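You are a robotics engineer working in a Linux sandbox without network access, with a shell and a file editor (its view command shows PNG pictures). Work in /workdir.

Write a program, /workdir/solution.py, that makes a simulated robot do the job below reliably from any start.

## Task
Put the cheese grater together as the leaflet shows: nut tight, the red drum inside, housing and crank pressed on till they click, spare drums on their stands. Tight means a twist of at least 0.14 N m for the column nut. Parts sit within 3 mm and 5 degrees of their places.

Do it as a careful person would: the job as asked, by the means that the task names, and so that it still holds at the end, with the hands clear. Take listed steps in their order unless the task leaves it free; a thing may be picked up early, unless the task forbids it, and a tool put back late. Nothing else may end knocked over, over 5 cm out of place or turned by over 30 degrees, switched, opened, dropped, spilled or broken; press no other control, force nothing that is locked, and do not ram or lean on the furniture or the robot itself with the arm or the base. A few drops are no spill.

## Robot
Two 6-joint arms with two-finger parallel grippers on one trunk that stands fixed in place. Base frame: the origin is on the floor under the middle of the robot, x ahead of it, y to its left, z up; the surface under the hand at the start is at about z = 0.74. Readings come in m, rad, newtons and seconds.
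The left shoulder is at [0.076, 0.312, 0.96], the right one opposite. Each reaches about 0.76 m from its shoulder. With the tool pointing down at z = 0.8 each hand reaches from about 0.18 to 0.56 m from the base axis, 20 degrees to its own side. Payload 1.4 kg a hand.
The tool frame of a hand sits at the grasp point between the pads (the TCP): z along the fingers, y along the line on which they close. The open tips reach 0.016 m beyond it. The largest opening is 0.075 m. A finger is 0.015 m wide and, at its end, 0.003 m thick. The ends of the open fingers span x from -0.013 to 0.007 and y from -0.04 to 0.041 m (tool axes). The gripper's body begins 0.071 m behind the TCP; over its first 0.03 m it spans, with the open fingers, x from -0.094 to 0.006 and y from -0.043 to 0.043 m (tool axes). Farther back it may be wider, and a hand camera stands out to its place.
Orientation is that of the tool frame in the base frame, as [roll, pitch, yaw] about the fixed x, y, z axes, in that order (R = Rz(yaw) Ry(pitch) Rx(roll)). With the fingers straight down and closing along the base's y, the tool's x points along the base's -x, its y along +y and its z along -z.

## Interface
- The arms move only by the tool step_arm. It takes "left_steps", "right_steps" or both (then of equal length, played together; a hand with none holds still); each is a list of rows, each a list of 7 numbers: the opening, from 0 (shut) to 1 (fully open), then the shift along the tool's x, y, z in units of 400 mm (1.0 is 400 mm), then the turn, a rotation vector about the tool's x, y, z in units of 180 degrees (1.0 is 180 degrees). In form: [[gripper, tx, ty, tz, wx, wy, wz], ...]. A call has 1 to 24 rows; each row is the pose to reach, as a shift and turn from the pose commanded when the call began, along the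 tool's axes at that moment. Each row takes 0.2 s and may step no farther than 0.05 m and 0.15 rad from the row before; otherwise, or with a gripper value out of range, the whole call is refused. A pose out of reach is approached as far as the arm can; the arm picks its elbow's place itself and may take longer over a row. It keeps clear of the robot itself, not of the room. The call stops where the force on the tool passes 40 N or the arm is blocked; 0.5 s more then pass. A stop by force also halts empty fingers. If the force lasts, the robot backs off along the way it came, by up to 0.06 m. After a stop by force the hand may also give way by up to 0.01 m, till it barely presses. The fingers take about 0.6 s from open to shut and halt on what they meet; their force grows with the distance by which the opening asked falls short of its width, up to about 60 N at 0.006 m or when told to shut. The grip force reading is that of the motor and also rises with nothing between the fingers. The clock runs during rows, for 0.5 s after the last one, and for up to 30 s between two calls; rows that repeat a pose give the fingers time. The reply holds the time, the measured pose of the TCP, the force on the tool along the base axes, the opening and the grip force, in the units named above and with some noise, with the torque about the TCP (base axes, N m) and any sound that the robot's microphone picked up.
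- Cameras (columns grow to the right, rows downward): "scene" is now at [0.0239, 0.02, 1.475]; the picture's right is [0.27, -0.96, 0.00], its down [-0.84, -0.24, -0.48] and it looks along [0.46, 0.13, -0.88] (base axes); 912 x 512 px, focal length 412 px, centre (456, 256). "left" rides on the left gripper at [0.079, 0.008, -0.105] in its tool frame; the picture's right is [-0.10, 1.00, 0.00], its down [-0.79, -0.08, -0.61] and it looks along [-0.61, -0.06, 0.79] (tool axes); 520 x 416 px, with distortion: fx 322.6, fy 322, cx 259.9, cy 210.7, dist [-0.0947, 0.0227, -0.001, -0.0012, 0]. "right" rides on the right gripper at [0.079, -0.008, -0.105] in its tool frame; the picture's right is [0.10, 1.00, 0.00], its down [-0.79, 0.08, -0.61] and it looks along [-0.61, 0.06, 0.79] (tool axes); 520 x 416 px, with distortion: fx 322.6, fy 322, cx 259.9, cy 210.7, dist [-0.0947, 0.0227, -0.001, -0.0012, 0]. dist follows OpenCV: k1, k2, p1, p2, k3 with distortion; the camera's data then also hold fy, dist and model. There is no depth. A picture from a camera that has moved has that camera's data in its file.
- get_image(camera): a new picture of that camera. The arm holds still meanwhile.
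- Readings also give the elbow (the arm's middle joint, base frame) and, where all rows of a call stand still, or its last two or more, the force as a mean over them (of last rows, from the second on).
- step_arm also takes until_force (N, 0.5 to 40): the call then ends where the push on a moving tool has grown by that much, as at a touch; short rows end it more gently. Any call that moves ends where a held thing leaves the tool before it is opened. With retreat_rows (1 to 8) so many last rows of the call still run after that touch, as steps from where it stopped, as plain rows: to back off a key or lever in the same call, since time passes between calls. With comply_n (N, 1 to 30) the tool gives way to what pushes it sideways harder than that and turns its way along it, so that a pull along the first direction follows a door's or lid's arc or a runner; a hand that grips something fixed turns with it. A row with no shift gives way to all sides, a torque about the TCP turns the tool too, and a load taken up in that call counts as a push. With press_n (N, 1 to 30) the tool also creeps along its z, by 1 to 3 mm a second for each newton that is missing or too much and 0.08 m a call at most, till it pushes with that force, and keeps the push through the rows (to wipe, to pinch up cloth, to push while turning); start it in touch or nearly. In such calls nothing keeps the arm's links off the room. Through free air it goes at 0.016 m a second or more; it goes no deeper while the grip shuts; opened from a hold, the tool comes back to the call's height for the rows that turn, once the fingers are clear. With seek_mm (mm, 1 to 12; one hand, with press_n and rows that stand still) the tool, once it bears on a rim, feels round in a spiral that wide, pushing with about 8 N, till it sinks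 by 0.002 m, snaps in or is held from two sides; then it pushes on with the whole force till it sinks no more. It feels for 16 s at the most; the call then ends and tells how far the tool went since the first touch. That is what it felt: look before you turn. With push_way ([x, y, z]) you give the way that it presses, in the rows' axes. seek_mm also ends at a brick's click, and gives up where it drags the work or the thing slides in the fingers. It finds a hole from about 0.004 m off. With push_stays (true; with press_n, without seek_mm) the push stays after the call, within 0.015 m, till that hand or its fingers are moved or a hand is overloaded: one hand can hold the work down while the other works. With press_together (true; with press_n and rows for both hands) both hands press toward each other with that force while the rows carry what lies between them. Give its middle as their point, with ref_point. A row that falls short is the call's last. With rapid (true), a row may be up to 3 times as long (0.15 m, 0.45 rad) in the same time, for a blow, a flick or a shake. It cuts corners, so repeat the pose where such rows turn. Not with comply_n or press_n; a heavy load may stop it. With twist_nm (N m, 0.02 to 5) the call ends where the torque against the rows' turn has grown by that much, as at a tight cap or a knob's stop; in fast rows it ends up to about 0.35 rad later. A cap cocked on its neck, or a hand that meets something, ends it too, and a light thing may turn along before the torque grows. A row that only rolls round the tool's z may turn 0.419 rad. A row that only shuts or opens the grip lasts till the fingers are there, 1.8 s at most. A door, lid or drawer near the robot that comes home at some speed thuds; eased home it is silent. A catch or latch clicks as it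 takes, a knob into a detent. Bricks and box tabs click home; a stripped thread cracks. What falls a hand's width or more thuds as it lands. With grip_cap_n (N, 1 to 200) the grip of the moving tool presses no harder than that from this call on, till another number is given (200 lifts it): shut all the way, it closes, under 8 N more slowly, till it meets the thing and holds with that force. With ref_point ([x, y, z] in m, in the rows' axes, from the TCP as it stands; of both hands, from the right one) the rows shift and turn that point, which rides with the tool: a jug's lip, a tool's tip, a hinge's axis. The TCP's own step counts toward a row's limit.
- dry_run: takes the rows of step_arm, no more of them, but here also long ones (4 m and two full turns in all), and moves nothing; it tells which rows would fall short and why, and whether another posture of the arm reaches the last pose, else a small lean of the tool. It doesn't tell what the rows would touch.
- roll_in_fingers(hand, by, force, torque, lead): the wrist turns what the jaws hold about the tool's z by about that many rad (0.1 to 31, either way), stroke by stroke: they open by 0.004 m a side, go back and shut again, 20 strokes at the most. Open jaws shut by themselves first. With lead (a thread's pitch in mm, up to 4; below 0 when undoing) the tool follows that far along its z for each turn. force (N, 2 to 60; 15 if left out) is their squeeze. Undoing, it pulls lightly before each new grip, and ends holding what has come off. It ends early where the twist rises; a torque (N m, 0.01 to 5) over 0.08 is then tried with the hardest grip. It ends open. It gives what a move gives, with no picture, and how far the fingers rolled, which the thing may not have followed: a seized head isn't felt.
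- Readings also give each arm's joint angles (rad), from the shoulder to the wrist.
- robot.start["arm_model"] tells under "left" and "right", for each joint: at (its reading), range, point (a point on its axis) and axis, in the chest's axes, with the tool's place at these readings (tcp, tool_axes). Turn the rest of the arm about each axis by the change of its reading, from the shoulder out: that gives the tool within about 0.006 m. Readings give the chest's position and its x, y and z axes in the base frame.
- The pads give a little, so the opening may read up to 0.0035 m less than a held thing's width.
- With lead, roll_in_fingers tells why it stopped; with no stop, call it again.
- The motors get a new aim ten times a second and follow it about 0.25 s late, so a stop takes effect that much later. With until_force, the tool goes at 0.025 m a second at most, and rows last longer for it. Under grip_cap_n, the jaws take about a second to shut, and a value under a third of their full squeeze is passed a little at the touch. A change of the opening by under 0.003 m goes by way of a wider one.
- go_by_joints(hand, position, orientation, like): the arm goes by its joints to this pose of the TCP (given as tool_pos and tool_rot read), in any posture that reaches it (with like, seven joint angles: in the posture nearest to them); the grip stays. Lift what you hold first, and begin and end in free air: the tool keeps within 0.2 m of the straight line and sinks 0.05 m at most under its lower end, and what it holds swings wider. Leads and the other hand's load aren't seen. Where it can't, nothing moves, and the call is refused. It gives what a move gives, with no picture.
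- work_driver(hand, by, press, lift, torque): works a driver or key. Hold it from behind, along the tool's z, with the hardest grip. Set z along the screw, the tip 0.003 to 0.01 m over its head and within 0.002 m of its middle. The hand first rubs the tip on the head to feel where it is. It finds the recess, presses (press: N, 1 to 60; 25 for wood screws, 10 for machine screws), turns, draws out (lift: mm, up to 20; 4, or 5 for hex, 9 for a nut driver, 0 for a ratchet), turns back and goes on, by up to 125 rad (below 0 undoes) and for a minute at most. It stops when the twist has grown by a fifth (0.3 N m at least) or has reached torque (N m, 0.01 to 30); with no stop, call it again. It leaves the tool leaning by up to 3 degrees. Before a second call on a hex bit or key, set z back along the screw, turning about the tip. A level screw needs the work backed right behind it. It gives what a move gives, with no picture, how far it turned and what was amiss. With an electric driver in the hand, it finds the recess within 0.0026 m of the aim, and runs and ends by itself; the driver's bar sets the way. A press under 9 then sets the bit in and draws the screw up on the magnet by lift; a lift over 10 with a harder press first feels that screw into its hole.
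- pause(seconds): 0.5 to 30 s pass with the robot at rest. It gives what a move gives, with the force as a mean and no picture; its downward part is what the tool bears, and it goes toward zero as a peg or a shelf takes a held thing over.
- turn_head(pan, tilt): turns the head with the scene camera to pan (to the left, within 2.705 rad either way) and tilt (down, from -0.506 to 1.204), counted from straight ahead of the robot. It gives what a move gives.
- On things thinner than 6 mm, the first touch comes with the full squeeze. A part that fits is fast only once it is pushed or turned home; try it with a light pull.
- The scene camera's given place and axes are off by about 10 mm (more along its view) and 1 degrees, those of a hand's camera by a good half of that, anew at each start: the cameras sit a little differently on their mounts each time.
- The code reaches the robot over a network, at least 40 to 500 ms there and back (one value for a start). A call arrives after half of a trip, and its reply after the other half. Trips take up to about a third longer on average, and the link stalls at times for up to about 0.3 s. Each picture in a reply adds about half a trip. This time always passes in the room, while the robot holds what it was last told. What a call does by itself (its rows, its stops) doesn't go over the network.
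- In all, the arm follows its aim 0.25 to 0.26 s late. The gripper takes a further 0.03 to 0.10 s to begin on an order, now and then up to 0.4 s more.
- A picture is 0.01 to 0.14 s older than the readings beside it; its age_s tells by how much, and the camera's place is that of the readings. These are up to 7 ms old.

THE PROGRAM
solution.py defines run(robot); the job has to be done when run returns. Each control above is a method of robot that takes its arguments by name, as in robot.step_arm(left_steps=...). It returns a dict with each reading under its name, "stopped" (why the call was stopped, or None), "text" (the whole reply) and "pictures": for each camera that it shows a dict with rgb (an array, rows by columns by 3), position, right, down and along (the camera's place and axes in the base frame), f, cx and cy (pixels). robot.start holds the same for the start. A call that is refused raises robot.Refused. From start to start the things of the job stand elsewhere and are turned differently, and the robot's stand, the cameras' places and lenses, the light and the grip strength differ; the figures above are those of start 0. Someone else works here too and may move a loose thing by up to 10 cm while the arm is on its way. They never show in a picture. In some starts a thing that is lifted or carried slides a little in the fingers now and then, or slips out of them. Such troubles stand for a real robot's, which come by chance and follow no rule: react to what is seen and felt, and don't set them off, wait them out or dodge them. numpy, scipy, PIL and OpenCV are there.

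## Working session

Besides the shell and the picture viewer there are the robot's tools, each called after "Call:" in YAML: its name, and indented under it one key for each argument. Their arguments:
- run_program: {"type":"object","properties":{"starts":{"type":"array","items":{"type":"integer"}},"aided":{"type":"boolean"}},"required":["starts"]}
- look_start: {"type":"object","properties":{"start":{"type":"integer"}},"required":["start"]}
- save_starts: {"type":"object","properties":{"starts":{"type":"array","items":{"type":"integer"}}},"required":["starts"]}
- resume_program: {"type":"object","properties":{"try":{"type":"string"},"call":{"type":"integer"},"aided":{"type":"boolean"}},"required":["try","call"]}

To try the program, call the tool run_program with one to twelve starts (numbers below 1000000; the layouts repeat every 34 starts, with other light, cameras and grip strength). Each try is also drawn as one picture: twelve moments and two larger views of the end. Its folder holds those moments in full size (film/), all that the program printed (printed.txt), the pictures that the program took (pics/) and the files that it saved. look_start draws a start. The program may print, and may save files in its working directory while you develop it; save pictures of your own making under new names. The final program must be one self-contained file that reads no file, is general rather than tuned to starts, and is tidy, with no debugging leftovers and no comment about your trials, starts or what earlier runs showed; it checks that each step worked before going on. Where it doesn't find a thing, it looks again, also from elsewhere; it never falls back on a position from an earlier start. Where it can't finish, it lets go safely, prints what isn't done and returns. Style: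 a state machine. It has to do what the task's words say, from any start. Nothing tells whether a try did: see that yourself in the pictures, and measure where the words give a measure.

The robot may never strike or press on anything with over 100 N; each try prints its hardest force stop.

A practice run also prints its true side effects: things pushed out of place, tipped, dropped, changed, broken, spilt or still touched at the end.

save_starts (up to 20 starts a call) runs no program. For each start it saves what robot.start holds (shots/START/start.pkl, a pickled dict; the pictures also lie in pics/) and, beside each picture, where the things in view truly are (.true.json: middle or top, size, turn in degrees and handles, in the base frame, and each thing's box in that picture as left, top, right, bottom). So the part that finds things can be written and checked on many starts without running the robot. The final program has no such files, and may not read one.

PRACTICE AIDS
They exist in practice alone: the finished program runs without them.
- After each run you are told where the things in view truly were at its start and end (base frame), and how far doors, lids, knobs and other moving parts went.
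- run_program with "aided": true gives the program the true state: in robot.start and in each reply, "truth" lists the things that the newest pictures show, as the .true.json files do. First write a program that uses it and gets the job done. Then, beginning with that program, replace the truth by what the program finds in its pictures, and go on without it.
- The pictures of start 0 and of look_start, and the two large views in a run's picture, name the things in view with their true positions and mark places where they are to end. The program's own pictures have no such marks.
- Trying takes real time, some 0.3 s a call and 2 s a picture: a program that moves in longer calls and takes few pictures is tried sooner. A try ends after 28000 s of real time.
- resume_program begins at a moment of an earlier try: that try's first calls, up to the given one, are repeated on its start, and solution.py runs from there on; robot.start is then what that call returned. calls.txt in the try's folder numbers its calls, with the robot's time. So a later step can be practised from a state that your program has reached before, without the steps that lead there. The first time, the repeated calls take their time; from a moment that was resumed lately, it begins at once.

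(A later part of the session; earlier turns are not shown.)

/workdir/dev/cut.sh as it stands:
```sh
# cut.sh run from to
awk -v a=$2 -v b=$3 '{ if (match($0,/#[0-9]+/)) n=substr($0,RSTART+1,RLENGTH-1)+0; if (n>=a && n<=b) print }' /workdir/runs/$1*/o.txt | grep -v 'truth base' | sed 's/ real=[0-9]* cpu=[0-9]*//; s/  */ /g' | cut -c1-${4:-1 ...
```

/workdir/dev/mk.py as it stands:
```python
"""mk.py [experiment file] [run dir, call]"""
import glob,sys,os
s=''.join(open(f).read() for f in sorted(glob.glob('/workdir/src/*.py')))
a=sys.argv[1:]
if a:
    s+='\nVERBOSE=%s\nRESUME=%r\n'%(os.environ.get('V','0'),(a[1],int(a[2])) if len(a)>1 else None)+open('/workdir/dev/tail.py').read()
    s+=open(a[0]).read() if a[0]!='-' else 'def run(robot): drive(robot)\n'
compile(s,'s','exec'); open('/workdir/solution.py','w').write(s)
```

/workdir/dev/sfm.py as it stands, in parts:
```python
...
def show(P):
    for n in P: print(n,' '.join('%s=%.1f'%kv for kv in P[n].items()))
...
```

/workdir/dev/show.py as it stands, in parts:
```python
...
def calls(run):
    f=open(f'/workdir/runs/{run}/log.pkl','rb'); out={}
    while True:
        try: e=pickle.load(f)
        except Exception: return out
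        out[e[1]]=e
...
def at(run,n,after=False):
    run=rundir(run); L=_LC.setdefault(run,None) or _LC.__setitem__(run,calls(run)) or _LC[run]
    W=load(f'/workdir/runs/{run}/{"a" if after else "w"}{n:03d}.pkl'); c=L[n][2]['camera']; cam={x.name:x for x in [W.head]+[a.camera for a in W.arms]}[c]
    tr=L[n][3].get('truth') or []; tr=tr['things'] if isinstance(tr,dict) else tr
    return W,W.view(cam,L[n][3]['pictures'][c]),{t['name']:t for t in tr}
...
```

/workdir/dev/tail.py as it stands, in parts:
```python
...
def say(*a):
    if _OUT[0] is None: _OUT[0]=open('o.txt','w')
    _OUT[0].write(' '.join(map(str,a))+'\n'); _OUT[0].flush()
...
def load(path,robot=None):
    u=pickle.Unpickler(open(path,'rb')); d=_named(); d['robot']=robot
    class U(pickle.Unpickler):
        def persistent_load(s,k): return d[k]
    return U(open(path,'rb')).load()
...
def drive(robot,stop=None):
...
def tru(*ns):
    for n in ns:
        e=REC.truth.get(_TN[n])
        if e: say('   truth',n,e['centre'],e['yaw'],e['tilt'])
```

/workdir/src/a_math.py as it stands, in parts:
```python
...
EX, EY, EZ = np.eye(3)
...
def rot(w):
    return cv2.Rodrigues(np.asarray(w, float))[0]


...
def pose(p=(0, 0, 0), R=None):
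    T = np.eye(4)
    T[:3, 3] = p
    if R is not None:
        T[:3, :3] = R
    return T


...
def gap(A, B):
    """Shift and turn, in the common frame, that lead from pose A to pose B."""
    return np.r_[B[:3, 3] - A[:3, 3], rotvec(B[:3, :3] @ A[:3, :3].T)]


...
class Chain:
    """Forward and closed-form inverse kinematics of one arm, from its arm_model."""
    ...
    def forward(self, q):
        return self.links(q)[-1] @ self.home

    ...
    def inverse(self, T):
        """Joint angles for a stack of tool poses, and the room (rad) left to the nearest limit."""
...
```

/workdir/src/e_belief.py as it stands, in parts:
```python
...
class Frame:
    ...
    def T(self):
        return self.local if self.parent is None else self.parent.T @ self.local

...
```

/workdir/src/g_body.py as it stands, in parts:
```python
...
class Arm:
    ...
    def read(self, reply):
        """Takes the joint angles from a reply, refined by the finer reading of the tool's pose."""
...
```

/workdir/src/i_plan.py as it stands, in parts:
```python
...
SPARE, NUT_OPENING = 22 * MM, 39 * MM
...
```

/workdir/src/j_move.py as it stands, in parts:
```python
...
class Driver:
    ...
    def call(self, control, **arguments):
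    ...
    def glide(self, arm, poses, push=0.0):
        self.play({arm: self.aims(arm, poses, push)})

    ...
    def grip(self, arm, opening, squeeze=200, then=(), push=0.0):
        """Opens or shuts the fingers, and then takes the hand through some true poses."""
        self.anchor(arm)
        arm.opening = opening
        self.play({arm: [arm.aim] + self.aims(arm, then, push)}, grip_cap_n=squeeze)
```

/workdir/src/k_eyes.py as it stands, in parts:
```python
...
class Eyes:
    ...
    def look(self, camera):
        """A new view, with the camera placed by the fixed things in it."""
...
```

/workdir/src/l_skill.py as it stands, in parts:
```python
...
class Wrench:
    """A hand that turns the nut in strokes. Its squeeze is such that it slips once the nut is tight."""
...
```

Call:
run_program:
  starts: [53,39,47,49]
  aided: true

```text
start 53: the program ran to its end; ended at 211 s after 92 calls; force stops 0; side effects: none; picture: runs/025_start53/film.png
truly, at the start (base frame, m): grater column middle [0.411, -0.501, 0.795], turned 154.0 degrees; coarse drum middle [0.307, 0.132, 0.784], turned 0.0 degrees; fine drum middle [0.487, 0.112, 0.802], turned -90.0 degrees; medium drum middle [0.515, 0.252, 0.802], turned -114.0 degrees; feed chute middle [0.254, -0.486, 0.779], turned 113.0 degrees; food pusher middle [0.387, 0.155, 0.793], turned 160.0 degrees; catch cup middle [0.419, 0.297, 0.778], turned 93.0 degrees; column nut middle [0.272, -0.057, 0.761], turned 119.0 degrees; grater housing middle [0.597, -0.298, 0.777], turned -30.0 degrees; grater crank middle [0.299, -0.316, 0.763], turned 0.0 degrees; green napkin middle [0.349, 0.583, 0.76], its own corners [[0.371, 0.568, 0.74], [0.333, 0.462, 0.741], [0.396, 0.543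, 0.751], [0.332, 0.727, 0.741]], 18% lying open; grater board middle [0.397, -0.088, 0.759], turned -90.0 degrees; grater base middle [0.452, -0.088, 0.768], turned -90.0 degrees; red striped towel middle [0.605, 0.532, 0.759], its own corners [[0.58, 0.619, 0.753], [0.514, 0.499, 0.741], [0.592, 0.423, 0.742], [0.778, 0.571, 0.742]], 31% lying open
truly, at the end (base frame, m): grater column middle [0.432, -0.137, 0.809], turned -95.0 degrees; coarse drum middle [0.307, 0.132, 0.784], turned 0.0 degrees; fine drum middle [0.487, 0.112, 0.802], turned -90.0 degrees; medium drum middle [0.515, 0.252, 0.802], turned -114.0 degrees; feed chute middle [0.254, -0.486, 0.779], turned 113.0 degrees; food pusher middle [0.387, 0.155, 0.793], turned 160.0 degrees; catch cup middle [0.419, 0.297, 0.778], turned 93.0 degrees; column nut middle [0.472, -0.141, 0.787], turned -135.0 degrees; grater housing middle [0.597, -0.298, 0.777], turned -30.0 degrees; grater crank middle [0.299, -0.316, 0.763], turned 0.0 degrees; grater board middle [0.397, -0.088, 0.759], turned -90.0 degrees; grater base middle [0.43, -0.082, 0.768], turned -95.0 degrees; green napkin middle [0.349, 0.583, 0.76], its own corners [[0.371, 0.568, 0.74], [0.333, 0.462, 0.741], [0.396, 0.543, 0.751], [0.332, 0.727, 0.741]], 18% lying open; grater leaflet middle [0.766, -0.112, 0.873], turned -92.0 degrees

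start 39: the program ran to its end; ended at 693 s after 285 calls; force stops 0; side effects: none; picture: runs/025_start39/film.png
truly, at the start (base frame, m): grater column middle [0.252, 0.004, 0.795], turned 15.0 degrees; coarse drum middle [0.307, 0.232, 0.784], turned 64.0 degrees; fine drum middle [0.509, 0.295, 0.802], turned -75.0 degrees; medium drum middle [0.403, 0.29, 0.802], turned -21.0 degrees; feed chute middle [0.402, -0.257, 0.779], turned 23.0 degrees; food pusher middle [0.275, 0.332, 0.793], turned -122.0 degrees; catch cup middle [0.455, 0.503, 0.766], turned -1.0 degrees; column nut middle [0.317, -0.292, 0.761], turned 3.0 degrees; grater housing middle [0.414, -0.349, 0.801], turned -9.0 degrees; grater crank middle [0.299, -0.216, 0.763], turned 0.0 degrees; grater board middle [0.397, 0.012, 0.759], turned -90.0 degrees; grater base middle [0.452, 0.012, 0.768], turned -90.0 degrees
truly, at the end (base frame, m): grater column middle [0.456, -0.043, 0.809], turned -90.0 degrees; coarse drum middle [0.415, -0.047, 0.883], turned 179.0 degrees; fine drum middle [0.496, 0.107, 0.816], turned 67.0 degrees; medium drum middle [0.495, 0.037, 0.816], turned 98.0 degrees; feed chute middle [0.402, -0.257, 0.779], turned 23.0 degrees; food pusher middle [0.278, 0.333, 0.793], turned -117.0 degrees; catch cup middle [0.455, 0.503, 0.766], turned -1.0 degrees; column nut middle [0.497, -0.043, 0.781], turned 6.0 degrees; grater housing middle [0.415, -0.046, 0.881], turned -90.0 degrees; grater crank middle [0.416, -0.111, 0.856], turned -9.0 degrees; grater board middle [0.397, 0.012, 0.759], turned -90.0 degrees; grater base middle [0.45, 0.012, 0.768], turned -90.0 degrees; green napkin middle [0.35, 0.683, 0.76], its own corners [[0.371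, 0.668, 0.74], [0.333, 0.562, 0.741], [0.396, 0.643, 0.751], [0.332, 0.827, 0.741]], 18% lying open

start 47: the program ran to its end; ended at 1121 s after 498 calls; force stops 0; side effects: none; picture: runs/025_start47/film.png
truly, at the start (base frame, m): grater column middle [0.357, -0.107, 0.795], turned 118.0 degrees; coarse drum middle [0.407, 0.232, 0.784], turned 0.0 degrees; fine drum middle [0.53, 0.191, 0.802], turned 102.0 degrees; medium drum middle [0.618, 0.363, 0.802], turned 26.0 degrees; feed chute middle [0.502, -0.363, 0.779], turned 103.0 degrees; food pusher middle [0.373, 0.511, 0.764], turned 94.0 degrees; catch cup middle [0.385, 0.338, 0.778], turned 45.0 degrees; column nut middle [0.411, 0.029, 0.761], turned -55.0 degrees; grater housing middle [0.392, -0.376, 0.801], turned -34.0 degrees; grater crank middle [0.399, -0.216, 0.763], turned 0.0 degrees; grater board middle [0.497, 0.012, 0.759], turned -90.0 degrees; green napkin middle [0.45, 0.683, 0.76], its own corners [[0.471, 0.668, 0.74], [0.433, 0.562, 0.741], [0.496, 0.643, 0.751], [0.432, 0.826, 0.741]], 18% lying open; grater base middle [0.552, 0.012, 0.768], turned -90.0 degrees
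truly, at the end (base frame, m): grater column middle [0.559, -0.044, 0.809], turned -90.0 degrees; coarse drum middle [0.518, -0.048, 0.883], turned 179.0 degrees; fine drum middle [0.597, 0.108, 0.816], turned 105.0 degrees; medium drum middle [0.597, 0.038, 0.816], turned 66.0 degrees; feed chute middle [0.518, -0.043, 0.946], turned -91.0 degrees; food pusher middle [0.518, -0.044, 0.955], turned -91.0 degrees; catch cup middle [0.518, 0.035, 0.793], turned 0.0 degrees; column nut middle [0.6, -0.044, 0.781], turned 105.0 degrees; grater housing middle [0.518, -0.046, 0.881], turned -91.0 degrees; grater crank middle [0.522, -0.112, 0.857], turned -4.0 degrees

start 49: the program ran to its end; ended at 807 s after 358 calls; force stops 0; side effects: none; picture: runs/025_start49/film.png
truly, at the start (base frame, m): grater column middle [0.285, -0.008, 0.795], turned -135.0 degrees; coarse drum middle [0.307, 0.232, 0.784], turned 145.0 degrees; fine drum middle [0.452, 0.194, 0.802], turned -15.0 degrees; medium drum middle [0.378, 0.549, 0.767], turned -177.0 degrees; feed chute middle [0.3, -0.445, 0.774], turned -120.0 degrees; food pusher middle [0.295, 0.106, 0.793], turned 27.0 degrees; catch cup middle [0.473, 0.399, 0.778], turned 85.0 degrees; column nut middle [0.459, -0.378, 0.761], turned -23.0 degrees; grater housing middle [0.305, -0.134, 0.801], turned 87.0 degrees; grater crank middle [0.3, -0.216, 0.763], turned 0.0 degrees; grater board middle [0.397, 0.012, 0.759], turned -90.0 degrees; grater base middle [0.452, 0.012, 0.768], turned -90.0 degrees; grater leaflet middle [0.734, 0.12, 0.873], turned -94.0 degrees
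truly, at the end (base frame, m): grater column middle [0.457, -0.043, 0.809], turned -90.0 degrees; coarse drum middle [0.416, -0.048, 0.883], turned -180.0 degrees; fine drum middle [0.496, 0.109, 0.816], turned 154.0 degrees; medium drum middle [0.496, 0.039, 0.816], turned 152.0 degrees; feed chute middle [0.416, -0.043, 0.946], turned 90.0 degrees; food pusher middle [0.416, -0.043, 0.955], turned -90.0 degrees; catch cup middle [0.417, 0.036, 0.793], turned 38.0 degrees; column nut middle [0.498, -0.043, 0.781], turned 108.0 degrees; grater housing middle [0.416, -0.046, 0.881], turned -90.0 degrees; grater crank middle [0.411, -0.112, 0.857], turned -179.0 degrees; green napkin middle [0.36, 0.677, 0.756], its own corners [[0.377, 0.665, 0.741], [0.349, 0.556, 0.741], [0.417, 0.642, 0.744], [0.321, 0.819, 0.741]], 19% lying open
```

```bash
cd /workdir; python3 dev/sum.py
```

```text
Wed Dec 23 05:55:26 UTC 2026
#### 025_start39
 #0 | COL#24 r0 (0.4,0.5) d2 | NUT#46 r10 d4 | GRE#138 l0 (1.7,0.2) d1 | BLU#157 l10 (1.7,0.3) d1 | HOU#177 r20 <snap> (1.2,0.8) d2 | RED#202 l30 (1.3,0.3) d6 | CRA#233 r1 <snap> (1.8,0.7) d1 | CHU#267 [#270 no hand can take the chute to its place.] search [#275 no hand can take the chute to its place.] search [#280 no hand can take the chute to its place.] search [#285 no hand can take the chute to its place.] t= 692
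#### 025_start47
 #0 | COL#24 r30 (0.8,0.5) d3 | NUT#50 r35 d15 | GRE#266 l30 (1.0,0.1) d1 | BLU#284 l49 (0.5,0.3) d1 | HOU#303 r29 <snap> (0.6,1.6) d2 | RED#327 l29 (1.6,0.4) d6 | CRA#358 r2 <snap> (2.0,1.6) d1 | CHU#389 r51 (0.8,1.4) d3 | PUS#418 l4 (0.8,0.7) d25 | CUP#473 l40 (2.3,2.1) d2 | #494 [#497 The grater is assembled.] t= 1118
#### 025_start49
 #0 | COL#24 r0 (0.1,0.3) d2 | NUT#44 r7 d1 | GRE#126 l0 (1.5,0.5) d1 | BLU#144 l36 (0.9,0.3) d1 | HOU#168 r0* r21 <snap> (0.5,1.5) d1 | RED#205 l29 (0.6,0.7) d5 | CRA#233 r1 <snap> (1.5,1.4) d1 | CHU#266 r40* r16 (1.2,2.6) d1 | PUS#299 l0* l50 (1.5,1.8) d6 | CUP#338 l40 (2.0,2.0) d1 | #354 [#357 The grater is assembled.] t= 805
#### 025_start53
 #0 | COL#24 r0 (0.6,0.4) d6 | NUT#49 r1 [#67 the nut is not seen on its stud.] (7.7,0.1) [#70 the nut is not seen on its stud.] (8.6,1.0) [#77 the nut is not seen on its stud.] <stop#92> [#90 stopped in row 18 (right hand): the arm was blocked.] (21.2,4.1) t= 211
```

```bash
cd /workdir; bash dev/cut.sh 025_start53 30 70 | grep -v "pic\|^==" | head -50;  bash dev/cut.sh 025_start39 266 276| grep -v "pic\|^=="
```

```text
 column True q0.78 n347 s1 d[0.7 0.5 0. 0. 0.4 0.1] err [5.1 3.5 0.4] tilt 0.5/0
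 column True q0.82 n353 s0 d[-0. 0. -0.2 -0. 0. 0. ] err [ 1.9 4.2 -0.3] tilt 0.3/1
 column True q0.83 n354 s0 d[ 0. 0.1 -0.1 -0. 0.1 0. ] err [ 1.4 4.1 -1. ] tilt 0.2/1
 > to 6 #37 h 5.1 [-0.4 -0. 5.1] [-0.2 0.2 0.2] F [-0.6, 0.4, 0.8] w 0.0334
 > to -4 #38 h 2.5 [ 0.2 -0.2 2.5] [ 0. -0.2 -0.1] F [-0.2, -0.2, 3.5] w 0.0334
 > to 9 #39 h 7.6 [ 0. -0.3 7.6] [-0.1 -0. 0.1] F [1.3, 0.1, -2.0] w 0.0334
 > to -4 #40 h 2.3 [ 0.1 -0.5 2.3] [ 0. 0.1 -0.2] F [0.2, -0.5, 3.5] w 0.0334
 > to 9 #41 h 5.8 [-0.4 -0.3 5.8] [-0.1 0.2 0.1] F [0.8, 0.2, -3.7] w 0.0334
 column True q0.82 n354 s0 d[-0. 0.1 -0.1 -0. 0. 0.1] err [ 1.4 3.8 -0.9] tilt 0.1/0
 column True q0.81 n321 s2 d[-0.4 0.1 -0.7 -0.1 -0.3 0.1] err [ 1.1 3.4 -0.4] tilt 0.1/0
 > to -4 #45 h 0.1 [ 0.2 -0.2 0.1] [ 0.1 -0.1 0. ] F [-0.9, 0.2, 3.3] w 0.0334
 column True q0.81 n442 s0 d[ 0.2 -0.1 0.8 0.6 -0. -0.1] err [ 2.2 3. -0.7] tilt 0.4/0
 misfit 0.6 mm 0.4 deg in base [54.7 6.1 13.7]
 truth column [0.457, -0.143, 0.809] -90.0 0
 nut True q0.87 n19 s2 d[ 0. -0. 0.2 0.2 -0.1 0.5] err [ 2.2 1.3 -0.9] tilt 1.7/0
 nut True q0.88 n104 s0 d[-0. 0. -0.2 0.3 0.6 -0.6] err [-2.5 0.7 2.3] tilt 0.7/0
 find nut True 1.31 err [-2.5 0.7 2.3] tilt 0.7/0
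 plan right tilt 1 at [ 0.3 -1.2 21. ] w 0.028 seat True cost 0.1
 nut True q0.88 n99 s2 d[-1.4 -0.6 -1.1 0.9 0.6 -0.4] err [-0.3 0.2 2.4] tilt 1.5/0
 nut True q0.82 n79 s2 d[ 0. -0.6 -1.2 0.1 -0.3 -0.2] err [ 0.2 -0.4 2.4] tilt 1.7/0
 nut True q0.84 n81 s1 d[-0. 0.1 0.5 -0.6 0. 0.1] err [2. 4.1 0.4] tilt 0.5/1
 nut True q0.82 n81 s1 d[ 0. -0. 0. -0.3 0.3 -0.3] err [1.6 4.6 1.3] tilt 0.4/1
 > to 3 #65 h 7.3 [0.1 0.1 7.3] [ 0.1 -0.3 -0.2] F [0.7, 0.9, 2.7] w 0.0266
 base False q0.35 n469 s10 d[-5. -6.1 -5.7 0. 0.5 -0.5] err [0.3 2.9 1. ] tilt 0.0/0
 board False q0.21 n189 s8 d[ 1.3 -0.2 -0.8 0. -0.1 0.3] 
 nut False q0.32 n66 s24 d[ 2.2 -11.2 6.2 0.2 0. 0.1] err [ 1.1 3.6 -3. ] tilt 0.0/0
PRINT Trouble: the nut is not seen on its stud.
 nut True q0.86 n104 s4 d[-0.2 3.2 -4.2 -0.2 -0. 0. ] err [1.2 3.4 1.7] tilt 0.1/0
 misfit 7.7 mm 0.1 deg in base [55.1 46.9 27.7]
 truth nut [0.499, -0.143, 0.787] -73.0 0
 crank True q0.79 n204 s3 d[ 1.5 -0.8 1.8 1.6 -0.3 1.4] err [-0.1 10.7 0.4] tilt 89.7/90
 misfit 1.8 mm 0.7 deg in base [ 95.6 -34.3 131.7]
 truth crank [0.416, -0.111, 0.856] -9.0 90
 chute True q0.70 n81 s1 d[ 0. -0. 0.2 0. 0.1 -0.1] err [ 4.2 9. -2.6] tilt 0.8/0
 chute True q0.54 n393 s0 d[-0. -0. 0. -0. -0. -0.] err [ 1.8 11. 1.2] tilt 0.9/0
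 find chute True 1.15 err [ 1.8 11. 1.2] tilt 0.9/0
PRINT Trouble: no hand can take the chute to its place.
 chute True q0.65 n99 s2 d[ 0.2 -0. -0.2 -0.1 0.1 -0. ] err [ 1.7 10.8 1.3] tilt 0.8/0
 chute True q0.58 n339 s0 d[ 0. 0. -0. 0. 0. -0.] err [ 1.4 10.4 1.3] tilt 0.9/0
 find chute True 1.20 err [ 1.4 10.4 1.3] tilt 0.9/0
PRINT Trouble: no hand can take the chute to its place.
```

```bash
cd /workdir; bash dev/cut.sh 025_start53 66 92 | head -60; python3 dev/show.py 025_start53 69 70 72 77
```

```text
== #67 t=148 tighten nut
 #69 pic right
 base False q0.35 n469 s10 d[-5. -6.1 -5.7 0. 0.5 -0.5] err [0.3 2.9 1. ] tilt 0.0/0
 board False q0.21 n189 s8 d[ 1.3 -0.2 -0.8 0. -0.1 0.3] 
 nut False q0.32 n66 s24 d[ 2.2 -11.2 6.2 0.2 0. 0.1] err [ 1.1 3.6 -3. ] tilt 0.0/0
PRINT Trouble: the nut is not seen on its stud.
== #69 t=153 recover nut
== #69 t=153 verify nut
 #70 pic right
 nut True q0.86 n104 s4 d[-0.2 3.2 -4.2 -0.2 -0. 0. ] err [1.2 3.4 1.7] tilt 0.1/0
 misfit 7.7 mm 0.1 deg in base [55.1 46.9 27.7]
 truth nut [0.499, -0.143, 0.787] -73.0 0
== #70 t=153 tighten nut
 #72 pic right
 base False q0.73 n431 s41 d[ 0.1 -8.6 -2.2 0.4 -0.2 0.1] err [0.6 2.9 1. ] tilt 0.0/0
 board False q0.39 n166 s2 d[-0.3 0.1 -0.1 0. 0. -0.1] 
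 nut False q0.84 n102 s84 d[-0.2 -5.8 -5.2 0.1 -0.6 0.6] err [ 1.3 3.6 -3. ] tilt 0.0/0
PRINT Trouble: the nut is not seen on its stud.
== #72 t=156 recover nut
== #72 t=156 verify nut
 #73 pic right
 board False q0.40 n166 s3 d[-0.4 0.4 0.1 -0. 0. -0.1] 
 nut False q0.85 n102 s79 d[-0.1 -5. -5.5 0. -0.6 0.6] err [ 1. 3.5 -3. ] tilt 0.0/0
 #75 pic right
 base False q0.17 n407 s4 d[ 2. -0.3 1.4 -0. 0.1 0. ] err [-8.1 -2.8 1. ] tilt 0.0/0
 board False q0.25 n165 s16 d[ 1.5 1.3 1. -0.3 0.1 0.2] 
 column False q0.20 n391 s18 d[-2.4 0.6 -4. -0. 0.4 -0.7] err [-6.3 -2.5 -0.8] tilt 0.5/0
 nut True q0.76 n83 s14 d[-18.3 24.5 5.5 -4.9 -0.3 -3.2] err [20.8 -4. 18.6] tilt 5.7/0
 #77 pic right
 nut True q0.82 n92 s11 d[26.2 -3.6 4.2 2.3 7.7 -2.7] err [1.1 2.6 2.6] tilt 1.0/0
 misfit 8.6 mm 1.0 deg in base [55.4 46.7 28.6]
 truth nut [0.499, -0.143, 0.787] -73.0 0
== #77 t=165 tighten nut
 #79 pic right
 nut True q0.76 n104 s12 d[ 0.3 2.8 -4.1 0.4 -0.1 -0.1] err [3. 2.7 1.8] tilt 0.3/0
 height 7.8
 truth nut [0.499, -0.143, 0.787] -73.0 0
 twist -0.01 [0.08, -0.05, 0.03] 0.0 [49.4 2.3 33.8]
 twist 0.00 [0.06, -0.04, 0.03] 0.0 [36.4 -0.4 22.1]
 twist 0.02 [0.07, -0.03, 0.01] 0.0 [19.2 -5.5 16. ]
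 #88 pic right
 base False q0.14 n337 s9 d[-0.5 -0.3 0.5 0.1 0.5 -0.8] err [24.2 -4.1 1. ] tilt 0.0/0
 column False q0.10 n196 s4 d[ 0.9 -1.1 -0.4 -0. 0.3 -0.1] err [29.3 -3.6 -0.4] tilt 0.5/0
 nut False q0.25 n104 s16 d[ 3.4 -2.5 1.4 0.2 0.2 0.1] err [29.9 0.5 -3. ] tilt 0.0/0
PRINT Trouble: the nut is not seen on its stud.
== #88 t=203 recover nut
== #90 t=205 verify nut
 #91 pic right
 base False q0.17 n309 s2 d[ 0.9 1.1 0.2 -0.1 0.1 -0. ] err [24.2 -4.1 1. ] tilt 0.0/0
 column False q0.20 n258 s19 d[ 3.7 1.7 1.2 -0.6 0.3 0.4] err [29.3 -3.6 -0.4] tilt 0.5/0
 nut True q0.82 n103 s7 d[ 10.9 -16.7 -9.3 4. -0.4 -1.4] err [ 9.3 5.9 -4.7] tilt 4.1/0
 #92 NOTE stopped in row 18 (right hand): the arm was blocked; the commanded pose is now the measured one []
PRINT Trouble: stopped in row 18 (right hand): the arm was blocked; the commanded pose is now the measured one.
 misfit 21.2 mm 4.1 deg in base [49.7 26.1 21.3]
 truth nut [0.472, -0.141, 0.787] -135.0 0
== #92 t=211 recover nut
```

```bash
cd /workdir; cat > /tmp/q.py <<'E'
import sys; sys.argv=['x']
exec(open('/workdir/dev/show.py').read())
np.set_printoptions(precision=3)
L=calls('025_start53')
for n in range(63,90):
    e=L[n]
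    if e[0]!='get_image': r=e[3]; print(n,np.array(r['right_joint angles'])[Chain.USED],r['right_tool_pos'],r['right_ft_force'],r['right_wrist_torque'],r['right_grip_width'])
W,v,tr=at('025_start53',69); print(W.leaflet.T[:3,3],W.leaflet.known,W.leaflet.middle,W.arms[1].tool.terms*1e3)
E
python3 /tmp/q.py; python3 -c "
import cv2
i=cv2.imread('/workdir/v/a.png'); cv2.imwrite('/workdir/v/a.png',cv2.resize(i,None,fx=.65,fy=.65,interpolation=cv2.INTER_AREA))"
```

```text
63 [0.246 0.939 1.159 1.119 1.58  1.758] [0.5008, -0.1459, 0.804] [-7.9, -2.7, 0.3] [0.03, -0.01, 0.03] 0.0266
65 [0.244 0.941 1.189 1.077 1.574 1.766] [0.5015, -0.1458, 0.7958] [0.7, 0.9, 2.7] [-0.08, 0.22, -0.01] 0.0266
66 [0.246 0.951 1.187 1.079 1.574 1.768] [0.5002, -0.146, 0.7919] [-1.3, -0.1, 1.5] [-0.01, 0.05, 0.02] 0.0487
67 [0.243 0.892 1.119 1.206 1.573 1.766] [0.4992, -0.1469, 0.8356] [0.9, 0.9, -0.8] [0.01, -0.02, -0.02] 0.0487
68 [0.335 1.33  0.253 1.496 1.59  0.056] [0.5262, -0.1382, 0.8372] [-0.2, 0.4, 2.3] [0.03, -0.04, -0.06] 0.0388
71 [0.335 1.346 0.284 1.506 1.588 0.051] [0.5164, -0.1425, 0.8241] [-2.2, 0.0, -0.2] [0.03, 0.02, -0.05] 0.0388
74 [-0.093  0.534  2.032  0.19   0.672 -0.703] [0.4512, -0.2235, 0.8167] [-1.2, 1.2, -1.4] [0.0, 0.01, -0.02] 0.0746
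76 [ 0.538  0.742  1.36   0.817  1.939 -0.6  ] [0.4918, -0.1391, 0.8598] [-6.0, -4.4, -0.6] [0.05, 0.04, 0.03] 0.0746
78 [0.258 1.077 0.812 1.332 1.587 1.089] [0.5, -0.1459, 0.8269] [5.3, 1.6, -0.5] [-0.02, -0.01, 0.01] 0.0388
80 [0.257 1.121 0.862 1.236 1.588 1.093] [0.5028, -0.146, 0.7929] [-0.4, -0.7, 1.2] [0.01, 0.05, 0.01] 0.0388
81 [0.323 1.351 0.431 1.468 1.59  0.182] [0.4956, -0.1492, 0.7905] [-4.8, -1.5, 0.4] [-0.05, -0.01, -0.04] 0.0388
82 [0.234 0.876 1.225 0.902 1.59  2.016] [0.5539, -0.1452, 0.8206] [1.9, -2.2, 3.1] [0.08, -0.05, 0.03] 0.0
83 [0.323 1.353 0.433 1.464 1.583 0.178] [0.4955, -0.1487, 0.7894] [3.8, 1.5, 0.1] [-0.03, 0.03, 0.0] 0.039
84 [0.237 0.888 1.236 0.937 1.599 2.012] [0.5406, -0.1479, 0.8098] [0.9, -3.0, 1.3] [0.06, -0.04, 0.03] 0.0
85 [0.321 1.346 0.449 1.457 1.585 0.182] [0.4947, -0.1495, 0.7892] [6.6, 2.3, -1.5] [-0.01, 0.03, -0.03] 0.039
86 [0.236 0.89  1.244 1.    1.599 2.   ] [0.5231, -0.1529, 0.8048] [0.3, -1.7, 4.3] [0.07, -0.03, 0.01] 0.0
87 [0.321 1.353 0.429 1.463 1.585 0.178] [0.4968, -0.1486, 0.7896] [5.9, 2.5, -0.9] [-0.01, 0.04, -0.03] 0.039
89 [0.323 1.349 0.422 1.464 1.585 0.178] [0.4983, -0.1478, 0.7927] [4.3, 0.0, -0.9] [-0.03, 0.01, -0.04] 0.061
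[ 0.669 -0.101  0.744] True [ 0.745 -0.103  0.876] [[  4.044   5.688   1.536 -93.939 -22.609 -38.729]
 [  0.      0.083   1.668  -0.605   3.93    3.975]
 [  0.      1.029   1.008   2.775   2.044   1.873]
 [ -0.004  -0.002  -0.001  -0.001  -0.001   0.006]]
```

View /workdir/v/a.png

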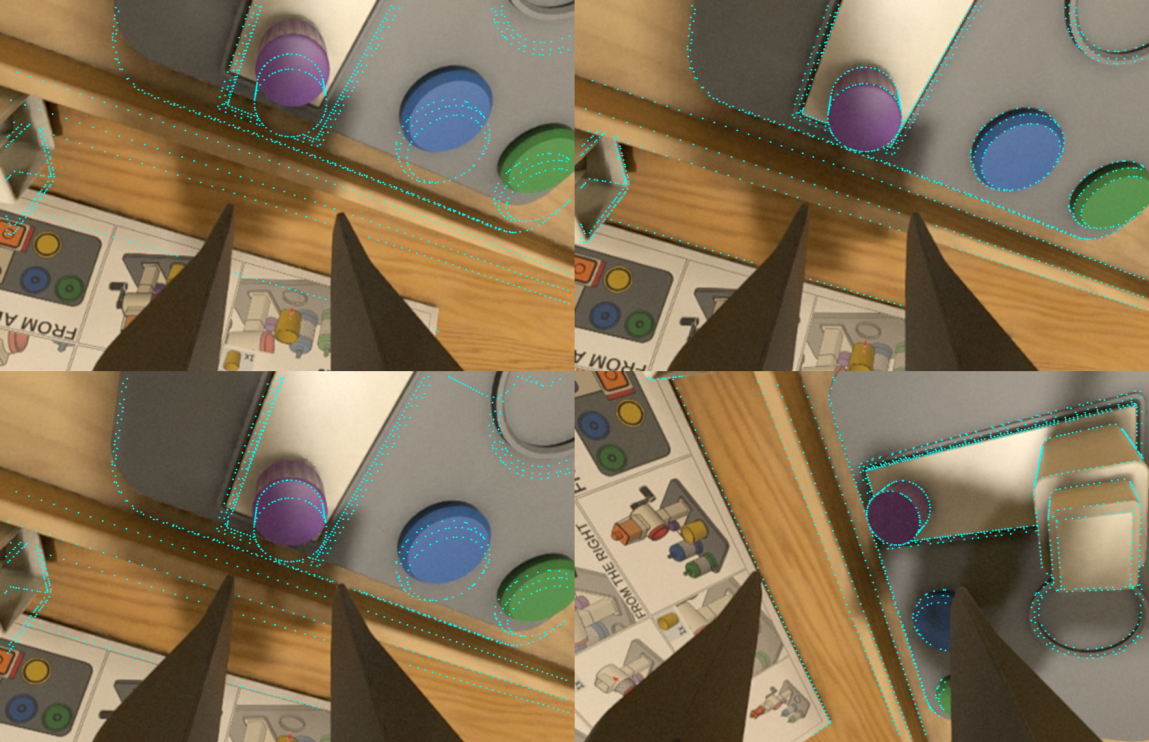

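```bash
cd /workdir; cat > /tmp/q.py <<'E'
import sys; sys.argv=['x']
exec(open('/workdir/dev/show.py').read())
np.set_printoptions(precision=3)
L=calls('025_start53'); job,_=load('/workdir/runs/025_start53/s067.pkl'); a=job.world.arms[1]; T=a.chain.forward(a.aim)
print(a.chain.low,a.chain.high,a.chain.crook)
for n in range(68,88):
    e=L[n]; r=e[3]
    if e[0]=='step_arm' and e[2].get('right_steps'):
        rows=np.array(e[2]['right_steps']); Ts=[T@pose(x[1:4]*.4,rot(x[4:]*np.pi)) for x in rows]; T=Ts[-1]; q=a.chain.inverse(np.array(Ts))[0]
        print(n,len(rows),'t',r['clock'],'aim',q[-1],'miss',np.array(r['right_joint angles'])[Chain.USED]-q[-1])
        if n in(82,): print(q[::2])
    elif e[0]=='get_image':
        p=r['pictures']['right']; print(n,'pic',np.array(p['position']),p.get('age_s'),[k for k in r if k!='pictures'][:5])
E
python3 /tmp/q.py
```

```text
[-2.583 -1.536  0.035 -1.536  0.035 -2.059] [3.019 2.059 3.054 1.536 3.107 2.059] -0.24026441354239517
68 15 t 152.6 aim [0.338 1.373 0.24  1.524 1.593 0.048] miss [-0.003 -0.043  0.013 -0.028 -0.003  0.008]
69 pic [ 0.446 -0.168  0.936] 0.032 ['stopped', 'text', 'taken', 'truth']
70 pic [ 0.444 -0.168  0.934] 0.033 ['stopped', 'text', 'taken', 'truth']
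71 3 t 155.5 aim [0.334 1.368 0.24  1.526 1.586 0.047] miss [ 0.001 -0.022  0.044 -0.02   0.002  0.004]
72 pic [ 0.442 -0.17   0.929] 0.018 ['stopped', 'text', 'taken', 'truth']
73 pic [ 0.442 -0.17   0.929] 0.046 ['stopped', 'text', 'taken', 'truth']
74 13 t 160.3 aim [-0.096  0.522  2.012  0.185  0.662 -0.71 ] miss [0.003 0.012 0.02  0.005 0.01  0.007]
75 pic [ 0.381 -0.335  0.814] 0.013 ['stopped', 'text', 'taken', 'truth']
76 14 t 164.6 aim [ 0.542  0.749  1.359  0.814  1.948 -0.595] miss [-0.004 -0.007  0.001  0.003 -0.009 -0.005]
77 pic [ 0.424 -0.191  0.959] 0.037 ['stopped', 'text', 'taken', 'truth']
78 16 t 169.9 aim [0.256 1.09  0.798 1.341 1.583 1.095] miss [ 0.002 -0.013  0.014 -0.009  0.004 -0.006]
79 pic [ 0.449 -0.089  0.933] 0.02 ['stopped', 'text', 'taken', 'truth']
80 3 t 171.6 aim [0.253 1.129 0.878 1.222 1.589 1.096] miss [ 0.004 -0.008 -0.016  0.014 -0.001 -0.003]
81 9 t 174.2 aim [0.324 1.332 0.454 1.438 1.589 0.175] miss [-0.001  0.019 -0.023  0.03   0.001  0.007]
82 16 t 179.0 aim [0.255 0.917 1.249 1.046 1.588 1.997] miss [-0.021 -0.041 -0.024 -0.144  0.002  0.019]
[[0.324 1.332 0.454 1.438 1.589 0.175]
 [0.307 1.289 0.513 1.4   1.585 0.311]
 [0.286 1.234 0.625 1.345 1.586 0.569]
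 [0.267 1.169 0.754 1.281 1.587 0.83 ]
 [0.253 1.104 0.884 1.218 1.587 1.095]
 [0.244 1.04  1.009 1.158 1.588 1.365]
 [0.242 0.981 1.124 1.103 1.588 1.642]
 [0.253 0.929 1.226 1.056 1.588 1.925]]
83 18 t 183.4 aim [0.325 1.332 0.454 1.439 1.586 0.175] miss [-0.002  0.021 -0.021  0.025 -0.003  0.003]
84 16 t 188.5 aim [0.255 0.917 1.249 1.046 1.595 1.997] miss [-0.018 -0.029 -0.013 -0.109  0.004  0.015]
85 18 t 193.1 aim [0.325 1.33  0.457 1.438 1.586 0.175] miss [-0.004  0.016 -0.008  0.019 -0.001  0.007]
86 16 t 197.9 aim [0.255 0.917 1.249 1.046 1.595 1.997] miss [-0.019 -0.027 -0.005 -0.046  0.004  0.003]
87 18 t 202.6 aim [0.325 1.327 0.459 1.436 1.586 0.174] miss [-0.004  0.026 -0.03   0.027 -0.001  0.004]
```

```bash
cd /workdir; ls runs/025_start53/film; sed -n 80,88p runs/025_start53/calls.txt | cut -c1-200; cat > /tmp/q.py <<'E'
import sys; sys.argv=['x']
exec(open('/workdir/dev/show.py').read())
L=calls('025_start53'); print(L[82][3]['text'])
fs=sorted(glob.glob('runs/025_start53/film/*'))[-6:]
ims=[cv2.imread(f) for f in fs]; print([i.shape for i in ims],fs)
E
python3 /tmp/q.py
```

```text
00_0s.png
01_6s.png
02_50s.png
03_62s.png
04_69s.png
05_93s.png
06_115s.png
07_131s.png
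08_147s.png
09_165s.png
10_193s.png
11_211s.png
80 171.6 s step_arm
81 174.2 s step_arm
82 179.0 s step_arm
83 183.4 s step_arm
84 188.5 s step_arm
85 193.1 s step_arm
86 197.9 s step_arm
87 202.6 s step_arm
88 202.7 s get_image
clock: 179.0
left_tool_pos: [0.2574, 0.4668, 1.0605]
left_tool_rot: [-3.141, 0.347, -2.443]
left_ft_force: [0.1, 0.0, -1.0]
left_wrist_torque: [-0.04, -0.01, -0.03]
left_grip_width: 0.075
left_gripper_force: 0.1
left_joint angles: [-0.702, -0.155, 0.0, 1.641, 1.309, 1.569, -0.003]
left_elbow: [0.0439, 0.287, 1.2208]
right_tool_pos: [0.5539, -0.1452, 0.8206]
right_tool_rot: [3.009, -0.042, 1.359]
right_ft_force: [1.9, -2.2, 3.1]
right_wrist_torque: [0.08, -0.05, 0.03]
right_grip_width: 0.0
right_gripper_force: 42.0
right_joint angles: [0.234, 0.876, 0.0, 1.225, 0.902, 1.59, 2.016]
right_elbow: [0.2769, -0.248, 1.1292]
right joints allow a turn about the tool's z of: [0.0, -4.189]
chest position: [0.0002, 0.0, 0.96]
chest axes: [[1.0, 0.0, -0.0001], [0.0, 1.0, 0.0], [0.0001, 0.0, 1.0]]
head pan, tilt: [0.002, 1.098]
[(400, 640, 3), (400, 640, 3), (400, 640, 3), (400, 640, 3), (400, 640, 3), (400, 640, 3)] ['runs/025_start53/film/06_115s.png', 'runs/025_start53/film/07_131s.png', 'runs/025_start53/film/08_147s.png', 'runs/025_start53/film/09_165s.png', 'runs/025_start53/film/10_193s.png', 'runs/025_start53/film/11_211s.png']
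```

```bash
cd /workdir; cat > /tmp/q.py <<'E'
import sys; sys.argv=['x']
exec(open('/workdir/dev/show.py').read())
np.set_printoptions(precision=3)
for run,ns in [('025_start53',range(78,88)),('025_start39',range(84,88)),('025_start49',range(76,80)),('024_start37',range(76,80)),('025_start47',range(150,154))]:
    L=calls(run)
    for n in ns:
        r=L[n][3]
        if L[n][0]=='step_arm': print(run[-2:],n,np.array(r['right_joint angles'])[Chain.USED],re.findall(r'z of: (.*)',r['text']),r['right_grip_width'],r['right_gripper_force'])
E
python3 /tmp/q.py
```

```text
53 78 [0.258 1.077 0.812 1.332 1.587 1.089] ['[0.873, -0.698]'] 0.0388 0.0
53 80 [0.257 1.121 0.862 1.236 1.588 1.093] ['[0.873, -3.316]'] 0.0388 0.1
53 81 [0.323 1.351 0.431 1.468 1.59  0.182] ['[1.92, -2.269]'] 0.0388 0.1
53 82 [0.234 0.876 1.225 0.902 1.59  2.016] ['[0.0, -4.189]'] 0.0 42.0
53 83 [0.323 1.353 0.433 1.464 1.583 0.178] ['[1.92, -2.269]'] 0.039 0.0
53 84 [0.237 0.888 1.236 0.937 1.599 2.012] ['[0.0, -4.189]'] 0.0 26.3
53 85 [0.321 1.346 0.449 1.457 1.585 0.182] ['[1.92, -2.269]'] 0.039 0.1
53 86 [0.236 0.89  1.244 1.    1.599 2.   ] ['[0.0, -4.189]'] 0.0 32.5
53 87 [0.321 1.353 0.429 1.463 1.585 0.178] ['[1.92, -2.269]'] 0.039 0.1
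39 84 [ 0.571  1.22   0.623  1.227  1.511 -0.785] ['[0.349, -1.222]'] 0.039 0.1
39 86 [0.51  1.199 0.667 1.22  1.724 1.025] ['[0.873, -0.349]'] 0.027 29.7
39 87 [ 0.569  1.222  0.618  1.225  1.503 -0.787] ['[0.349, -1.222]'] 0.039 0.1
49 76 [0.48  1.185 0.696 1.19  1.644 1.049] ['[0.873, -0.349]'] 0.027 33.7
49 77 [ 0.567  1.227  0.625  1.206  1.492 -0.74 ] ['[0.524, -1.222]'] 0.0389 0.1
49 78 [0.48  1.187 0.709 1.18  1.642 1.051] ['[0.873, -0.349]'] 0.027 34.4
49 79 [ 0.565  1.213  0.649  1.194  1.491 -0.745] ['[0.524, -1.222]'] 0.0389 0.1
37 76 [0.49  1.164 0.749 1.143 1.648 1.03 ] ['[0.873, -0.524]'] 0.0266 31.8
37 77 [ 0.579  1.196  0.684  1.159  1.504 -0.761] ['[2.967, -1.222]'] 0.0389 0.0
37 78 [0.492 1.161 0.756 1.138 1.649 1.028] ['[0.873, -0.524]'] 0.027 31.8
37 79 [ 0.578  1.197  0.675  1.164  1.504 -0.761] ['[2.967, -1.222]'] 0.0389 0.1
47 151 [0.485 1.279 0.572 0.86  1.852 0.581] ['[1.396, -0.349]'] 0.0273 30.3
47 152 [ 0.424  1.176  0.775  0.689  1.487 -0.08 ] ['[2.094, -1.92]'] 0.0392 0.1
47 153 [0.485 1.276 0.572 0.86  1.85  0.581] ['[1.396, -0.349]'] 0.0271 29.6
```

```bash
cd /workdir; cat > /tmp/x.py <<'E'
def run(robot):
    def stroke(s,rows=None):
        arm,d,path=s.arm,s.driver,s.path()
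        def log(t): say(t,REC.last['clock'],(arm.q-arm.aim)*1e3,'q6 %.3f'%arm.q[5],arm.width,REC.last['right_gripper_force'],REC.last['right_ft_force'])
        log('start')
        d.grip(arm,0.0,34); log('grip')
        for k in range(1,len(path),3):
            d.glide(arm,path[k:k+3],-1.0*EZ); log(k)
        s.fitter.eyes.look(arm.camera)
        d.call('pause',seconds=0.5); log('pause')
        d.grip(arm,NUT_OPENING,then=path[-2::-1]); log('back')
        d.grip(arm,0.0,34,path[1:],-1.0*EZ); log('whole')
        d.call('pause',seconds=0.5); log('pause')
        s.fitter.eyes.look(arm.camera); s.fitter.eyes.look(s.world.head)
        raise SystemError
    Wrench.stroke=stroke
    drive(robot)
E
python3 dev/mk.py /tmp/x.py 025_start53 77
```

```text
(no output)
```

Call:
resume_program:
  try: "025_start53"
  call: 77
  aided: true

```text
start 53: the program ran to its end; ended at 266 s after 54 calls; force stops 0; side effects: gr nut is still touched; picture: runs/026_start53/film.png
truly, at the start (base frame, m): grater column middle [0.411, -0.501, 0.795], turned 154.0 degrees; coarse drum middle [0.307, 0.132, 0.784], turned 0.0 degrees; fine drum middle [0.487, 0.112, 0.802], turned -90.0 degrees; medium drum middle [0.515, 0.252, 0.802], turned -114.0 degrees; feed chute middle [0.254, -0.486, 0.779], turned 113.0 degrees; food pusher middle [0.387, 0.155, 0.793], turned 160.0 degrees; catch cup middle [0.419, 0.297, 0.778], turned 93.0 degrees; column nut middle [0.272, -0.057, 0.761], turned 119.0 degrees; grater housing middle [0.597, -0.298, 0.777], turned -30.0 degrees; grater crank middle [0.299, -0.316, 0.763], turned 0.0 degrees; green napkin middle [0.349, 0.583, 0.76], its own corners [[0.371, 0.568, 0.74], [0.333, 0.462, 0.741], [0.396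, 0.543, 0.751], [0.332, 0.727, 0.741]], 18% lying open; grater board middle [0.397, -0.088, 0.759], turned -90.0 degrees; grater base middle [0.452, -0.088, 0.768], turned -90.0 degrees; red striped towel middle [0.605, 0.532, 0.759], its own corners [[0.58, 0.619, 0.753], [0.514, 0.499, 0.741], [0.592, 0.423, 0.742], [0.778, 0.571, 0.742]], 31% lying open
truly, at the end (base frame, m): grater column middle [0.427, -0.183, 0.809], turned -91.0 degrees; coarse drum middle [0.307, 0.132, 0.784], turned 1.0 degrees; fine drum middle [0.487, 0.112, 0.802], turned -90.0 degrees; medium drum middle [0.515, 0.252, 0.802], turned -114.0 degrees; feed chute middle [0.254, -0.486, 0.779], turned 113.0 degrees; food pusher middle [0.387, 0.155, 0.793], turned 160.0 degrees; catch cup middle [0.419, 0.297, 0.778], turned 93.0 degrees; column nut middle [0.468, -0.184, 0.786], turned -35.0 degrees; grater housing middle [0.597, -0.298, 0.777], turned -30.0 degrees; grater crank middle [0.299, -0.316, 0.763], turned 0.0 degrees; grater base middle [0.421, -0.129, 0.768], turned -91.0 degrees; grater board middle [0.397, -0.088, 0.759], turned -90.0 degrees; grater leaflet middle [0.766, -0.112, 0.873], turned -92.0 degrees; green napkin middle [0.349, 0.583, 0.76], its own corners [[0.371, 0.568, 0.74], [0.333, 0.462, 0.741], [0.396, 0.543, 0.751], [0.332, 0.727, 0.741]], 18% lying open
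```

```bash
cd /workdir; grep -v "^ *File\|^    [a-z^~]" runs/026*/o.txt | cut -c1-150 | head -40
```

```text
== #77 t=165 real=0 cpu=3 tighten nut
  #79 pic right
     nut True q0.78 n104 s10 d[ 0.4  2.9 -4.2  0.3 -0.1 -0.1] err [3.1 2.7 1.9] tilt 0.3/0
   height 7.9
   truth nut [0.499, -0.143, 0.787] -73.0 0
   truth base [0.452, -0.088, 0.768] -90.0 0
start 173.4 [-1.9  7.6  2.9  5.1 -1.   5.7] q6 0.181 0.0388 0.1 [6.6, 3.0, -0.9]
grip 174.5 [ -1.7  52.2 -78.7  48.1   0.4   2.8] q6 0.178 0.0262 32.2 [4.2, 1.2, -0.9]
1 176.0 [ -1.8 -35.1 -32.9 -66.8  16.1  -5.2] q6 0.564 0.026 31.1 [-6.4, -3.6, 3.4]
4 177.7 [ -6.8 -33.4 -11.5 -41.2  10.1  -5.8] q6 0.956 0.0258 30.4 [2.1, -0.6, 4.7]
7 179.1 [ -6.9  -7.2 -12.5  17.2  20.9 -16.5] q6 1.349 0.0256 29.1 [3.6, -0.7, 1.7]
10 180.6 [-12.4  -8.2 -10.1  34.1  25.4 -12.1] q6 1.771 0.0254 32.1 [-3.9, -3.2, 3.1]
13 181.6 [-12.9  -7.8 -11.   42.3  21.  -17.8] q6 1.980 0.0254 32.3 [1.3, -2.5, 3.6]
  #88 pic right
pause 183.2 [-12.7  -7.1 -12.4  44.   21.4 -16.4] q6 1.981 0.0254 32.2 [1.8, -2.0, 3.2]
back 187.4 [ -1.6  16.6 -18.7  21.3   0.2   8.1] q6 0.182 0.0394 0.0 [4.9, 1.8, 0.4]
  #91 NOTE stopped in row 1 (right hand): the held thing left the tool; the commanded pose is now the measured one []
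PRINT Trouble: stopped in row 1 (right hand): the held thing left the tool; the commanded pose is now the measured one.
== #91 t=189 real=25 cpu=4 recover nut
== #94 t=192 real=28 cpu=4 verify nut
  #95 pic right
     base False q0.17 n505 s18 d[ 3.3  1.3 -1.  -0.1  0.1 -0. ] err [-0.1  3.9  1. ] tilt 0.0/0
     board False q0.33 n147 s9 d[-0.6  1.4  1.2 -0.3 -0.  -0. ] 
     nut True q0.86 n103 s6 d[-0.7 16.9 10.5 -1.4  1.7 -2.1] err [19.1  9.6  7. ] tilt 1.2/0
  #97 pic right
     base False q0.12 n477 s9 d[-2.8 -1.1 -1.7  0.1 -0.2 -0.5] err [30.  41.9  1. ] tilt 0.0/0
     board False q0.22 n195 s9 d[-0.7  0.6  1.2 -0.1 -0.4 -0. ] 
     column False q0.08 n203 s5 d[ 1.6  0.5  0.6 -0.3  0.1  0.1] err [33.2 50.5 -3.5] tilt 0.5/11
  #99 pic right
     base False q0.20 n350 s9 d[-7.9  3.5  0.8 -0.2 -0.3  0.8] err [31.  44.9  1. ] tilt 0.0/0
     column False q0.29 n298 s14 d[-2.9  1.6  1.2 -0.2 -0.4  0.2] err [32.2 44.5 -0.5] tilt 0.5/0
     nut False q0.43 n98 s25 d[ 16.2  25.4 -23.9 -13.2  -1.3   5.1] err [50.1 50.6  7. ] tilt 1.2/0
PRINT Trouble: the nut is not home.
   misfit 23.0 mm 1.2 deg in base [50.3 65.5 33. ]
   truth nut [0.468, -0.184, 0.787] 180.0 0
   truth base [0.421, -0.129, 0.768] -91.0 0
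== #99 t=202 real=42 cpu=7 plan nut
   plan right tilt 16 at [ 1.9 -3.2 20.3] w 0.028 seat True cost 0.2
== #99 t=202 real=43 cpu=8 pick nut
  #101 pic right
```

```bash
cd /workdir; cat > /tmp/x.py <<'E'
def run(robot):
    def stroke(s,rows=None):
        arm,d,path=s.arm,s.driver,s.path()
        def log(t): say(t,REC.last['clock'],(arm.q-arm.aim)*1e3,gap(arm.chain.forward(arm.aim),arm.chain.forward(arm.q))[:3]*1e3,arm.width,REC.last['right_ft_force'])
        def wait(n):
            for k in range(n): d.call('pause',seconds=0.5); log(' pause')
        log('start'); wait(5)
        d.glide(arm,path[1:]); log('open stroke'); wait(3)
        d.glide(arm,path[-2::-1]); log('back'); wait(3)
        d.grip(arm,0.0,34); log('grip'); wait(4)
        s.fitter.eyes.look(arm.camera); tru('nut','base')
        raise SystemError
    Wrench.stroke=stroke
    drive(robot,lambda j,s:j.mishaps>2)
E
python3 dev/mk.py /tmp/x.py 025_start53 77
```

```text
(no output)
```

Call:
resume_program:
  try: "025_start53"
  call: 77

```text
start 53: the program ran to its end; ended at 198 s after 23 calls; force stops 0; side effects: gr column is still touched; gr nut is still touched; picture: runs/027_start53/film.png
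truly, at the start (base frame, m): grater column middle [0.411, -0.501, 0.795], turned 154.0 degrees; coarse drum middle [0.307, 0.132, 0.784], turned 0.0 degrees; fine drum middle [0.487, 0.112, 0.802], turned -90.0 degrees; medium drum middle [0.515, 0.252, 0.802], turned -114.0 degrees; feed chute middle [0.254, -0.486, 0.779], turned 113.0 degrees; food pusher middle [0.387, 0.155, 0.793], turned 160.0 degrees; catch cup middle [0.419, 0.297, 0.778], turned 93.0 degrees; column nut middle [0.272, -0.057, 0.761], turned 119.0 degrees; grater housing middle [0.597, -0.298, 0.777], turned -30.0 degrees; grater crank middle [0.299, -0.316, 0.763], turned 0.0 degrees; green napkin middle [0.349, 0.583, 0.76], its own corners [[0.371, 0.568, 0.74], [0.333, 0.462, 0.741], [0.396, 0.543, 0.751], [0.332, 0.727, 0.741]], 18% lying open; grater board middle [0.397, -0.088, 0.759], turned -90.0 degrees; grater base middle [0.452, -0.088, 0.768], turned -90.0 degrees; red striped towel middle [0.605, 0.532, 0.759], its own corners [[0.58, 0.619, 0.753], [0.514, 0.499, 0.741], [0.592, 0.423, 0.742], [0.778, 0.571, 0.742]], 31% lying open
truly, at the end (base frame, m): grater column middle [0.457, -0.143, 0.809], turned -90.0 degrees; coarse drum middle [0.307, 0.132, 0.784], turned 0.0 degrees; fine drum middle [0.487, 0.112, 0.802], turned -90.0 degrees; medium drum middle [0.515, 0.252, 0.802], turned -114.0 degrees; feed chute middle [0.254, -0.486, 0.779], turned 113.0 degrees; food pusher middle [0.387, 0.155, 0.793], turned 160.0 degrees; catch cup middle [0.419, 0.297, 0.778], turned 93.0 degrees; column nut middle [0.499, -0.143, 0.787], turned 159.0 degrees; grater housing middle [0.597, -0.298, 0.777], turned -30.0 degrees; grater crank middle [0.299, -0.316, 0.763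], turned 0.0 degrees; grater base middle [0.452, -0.088, 0.768], turned -90.0 degrees; grater board middle [0.397, -0.088, 0.759], turned -90.0 degrees; grater leaflet middle [0.766, -0.112, 0.873], turned -92.0 degrees; green napkin middle [0.349, 0.583, 0.76], its own corners [[0.371, 0.568, 0.74], [0.333, 0.462, 0.741], [0.396, 0.543, 0.751], [0.332, 0.727, 0.741]], 18% lying open
```

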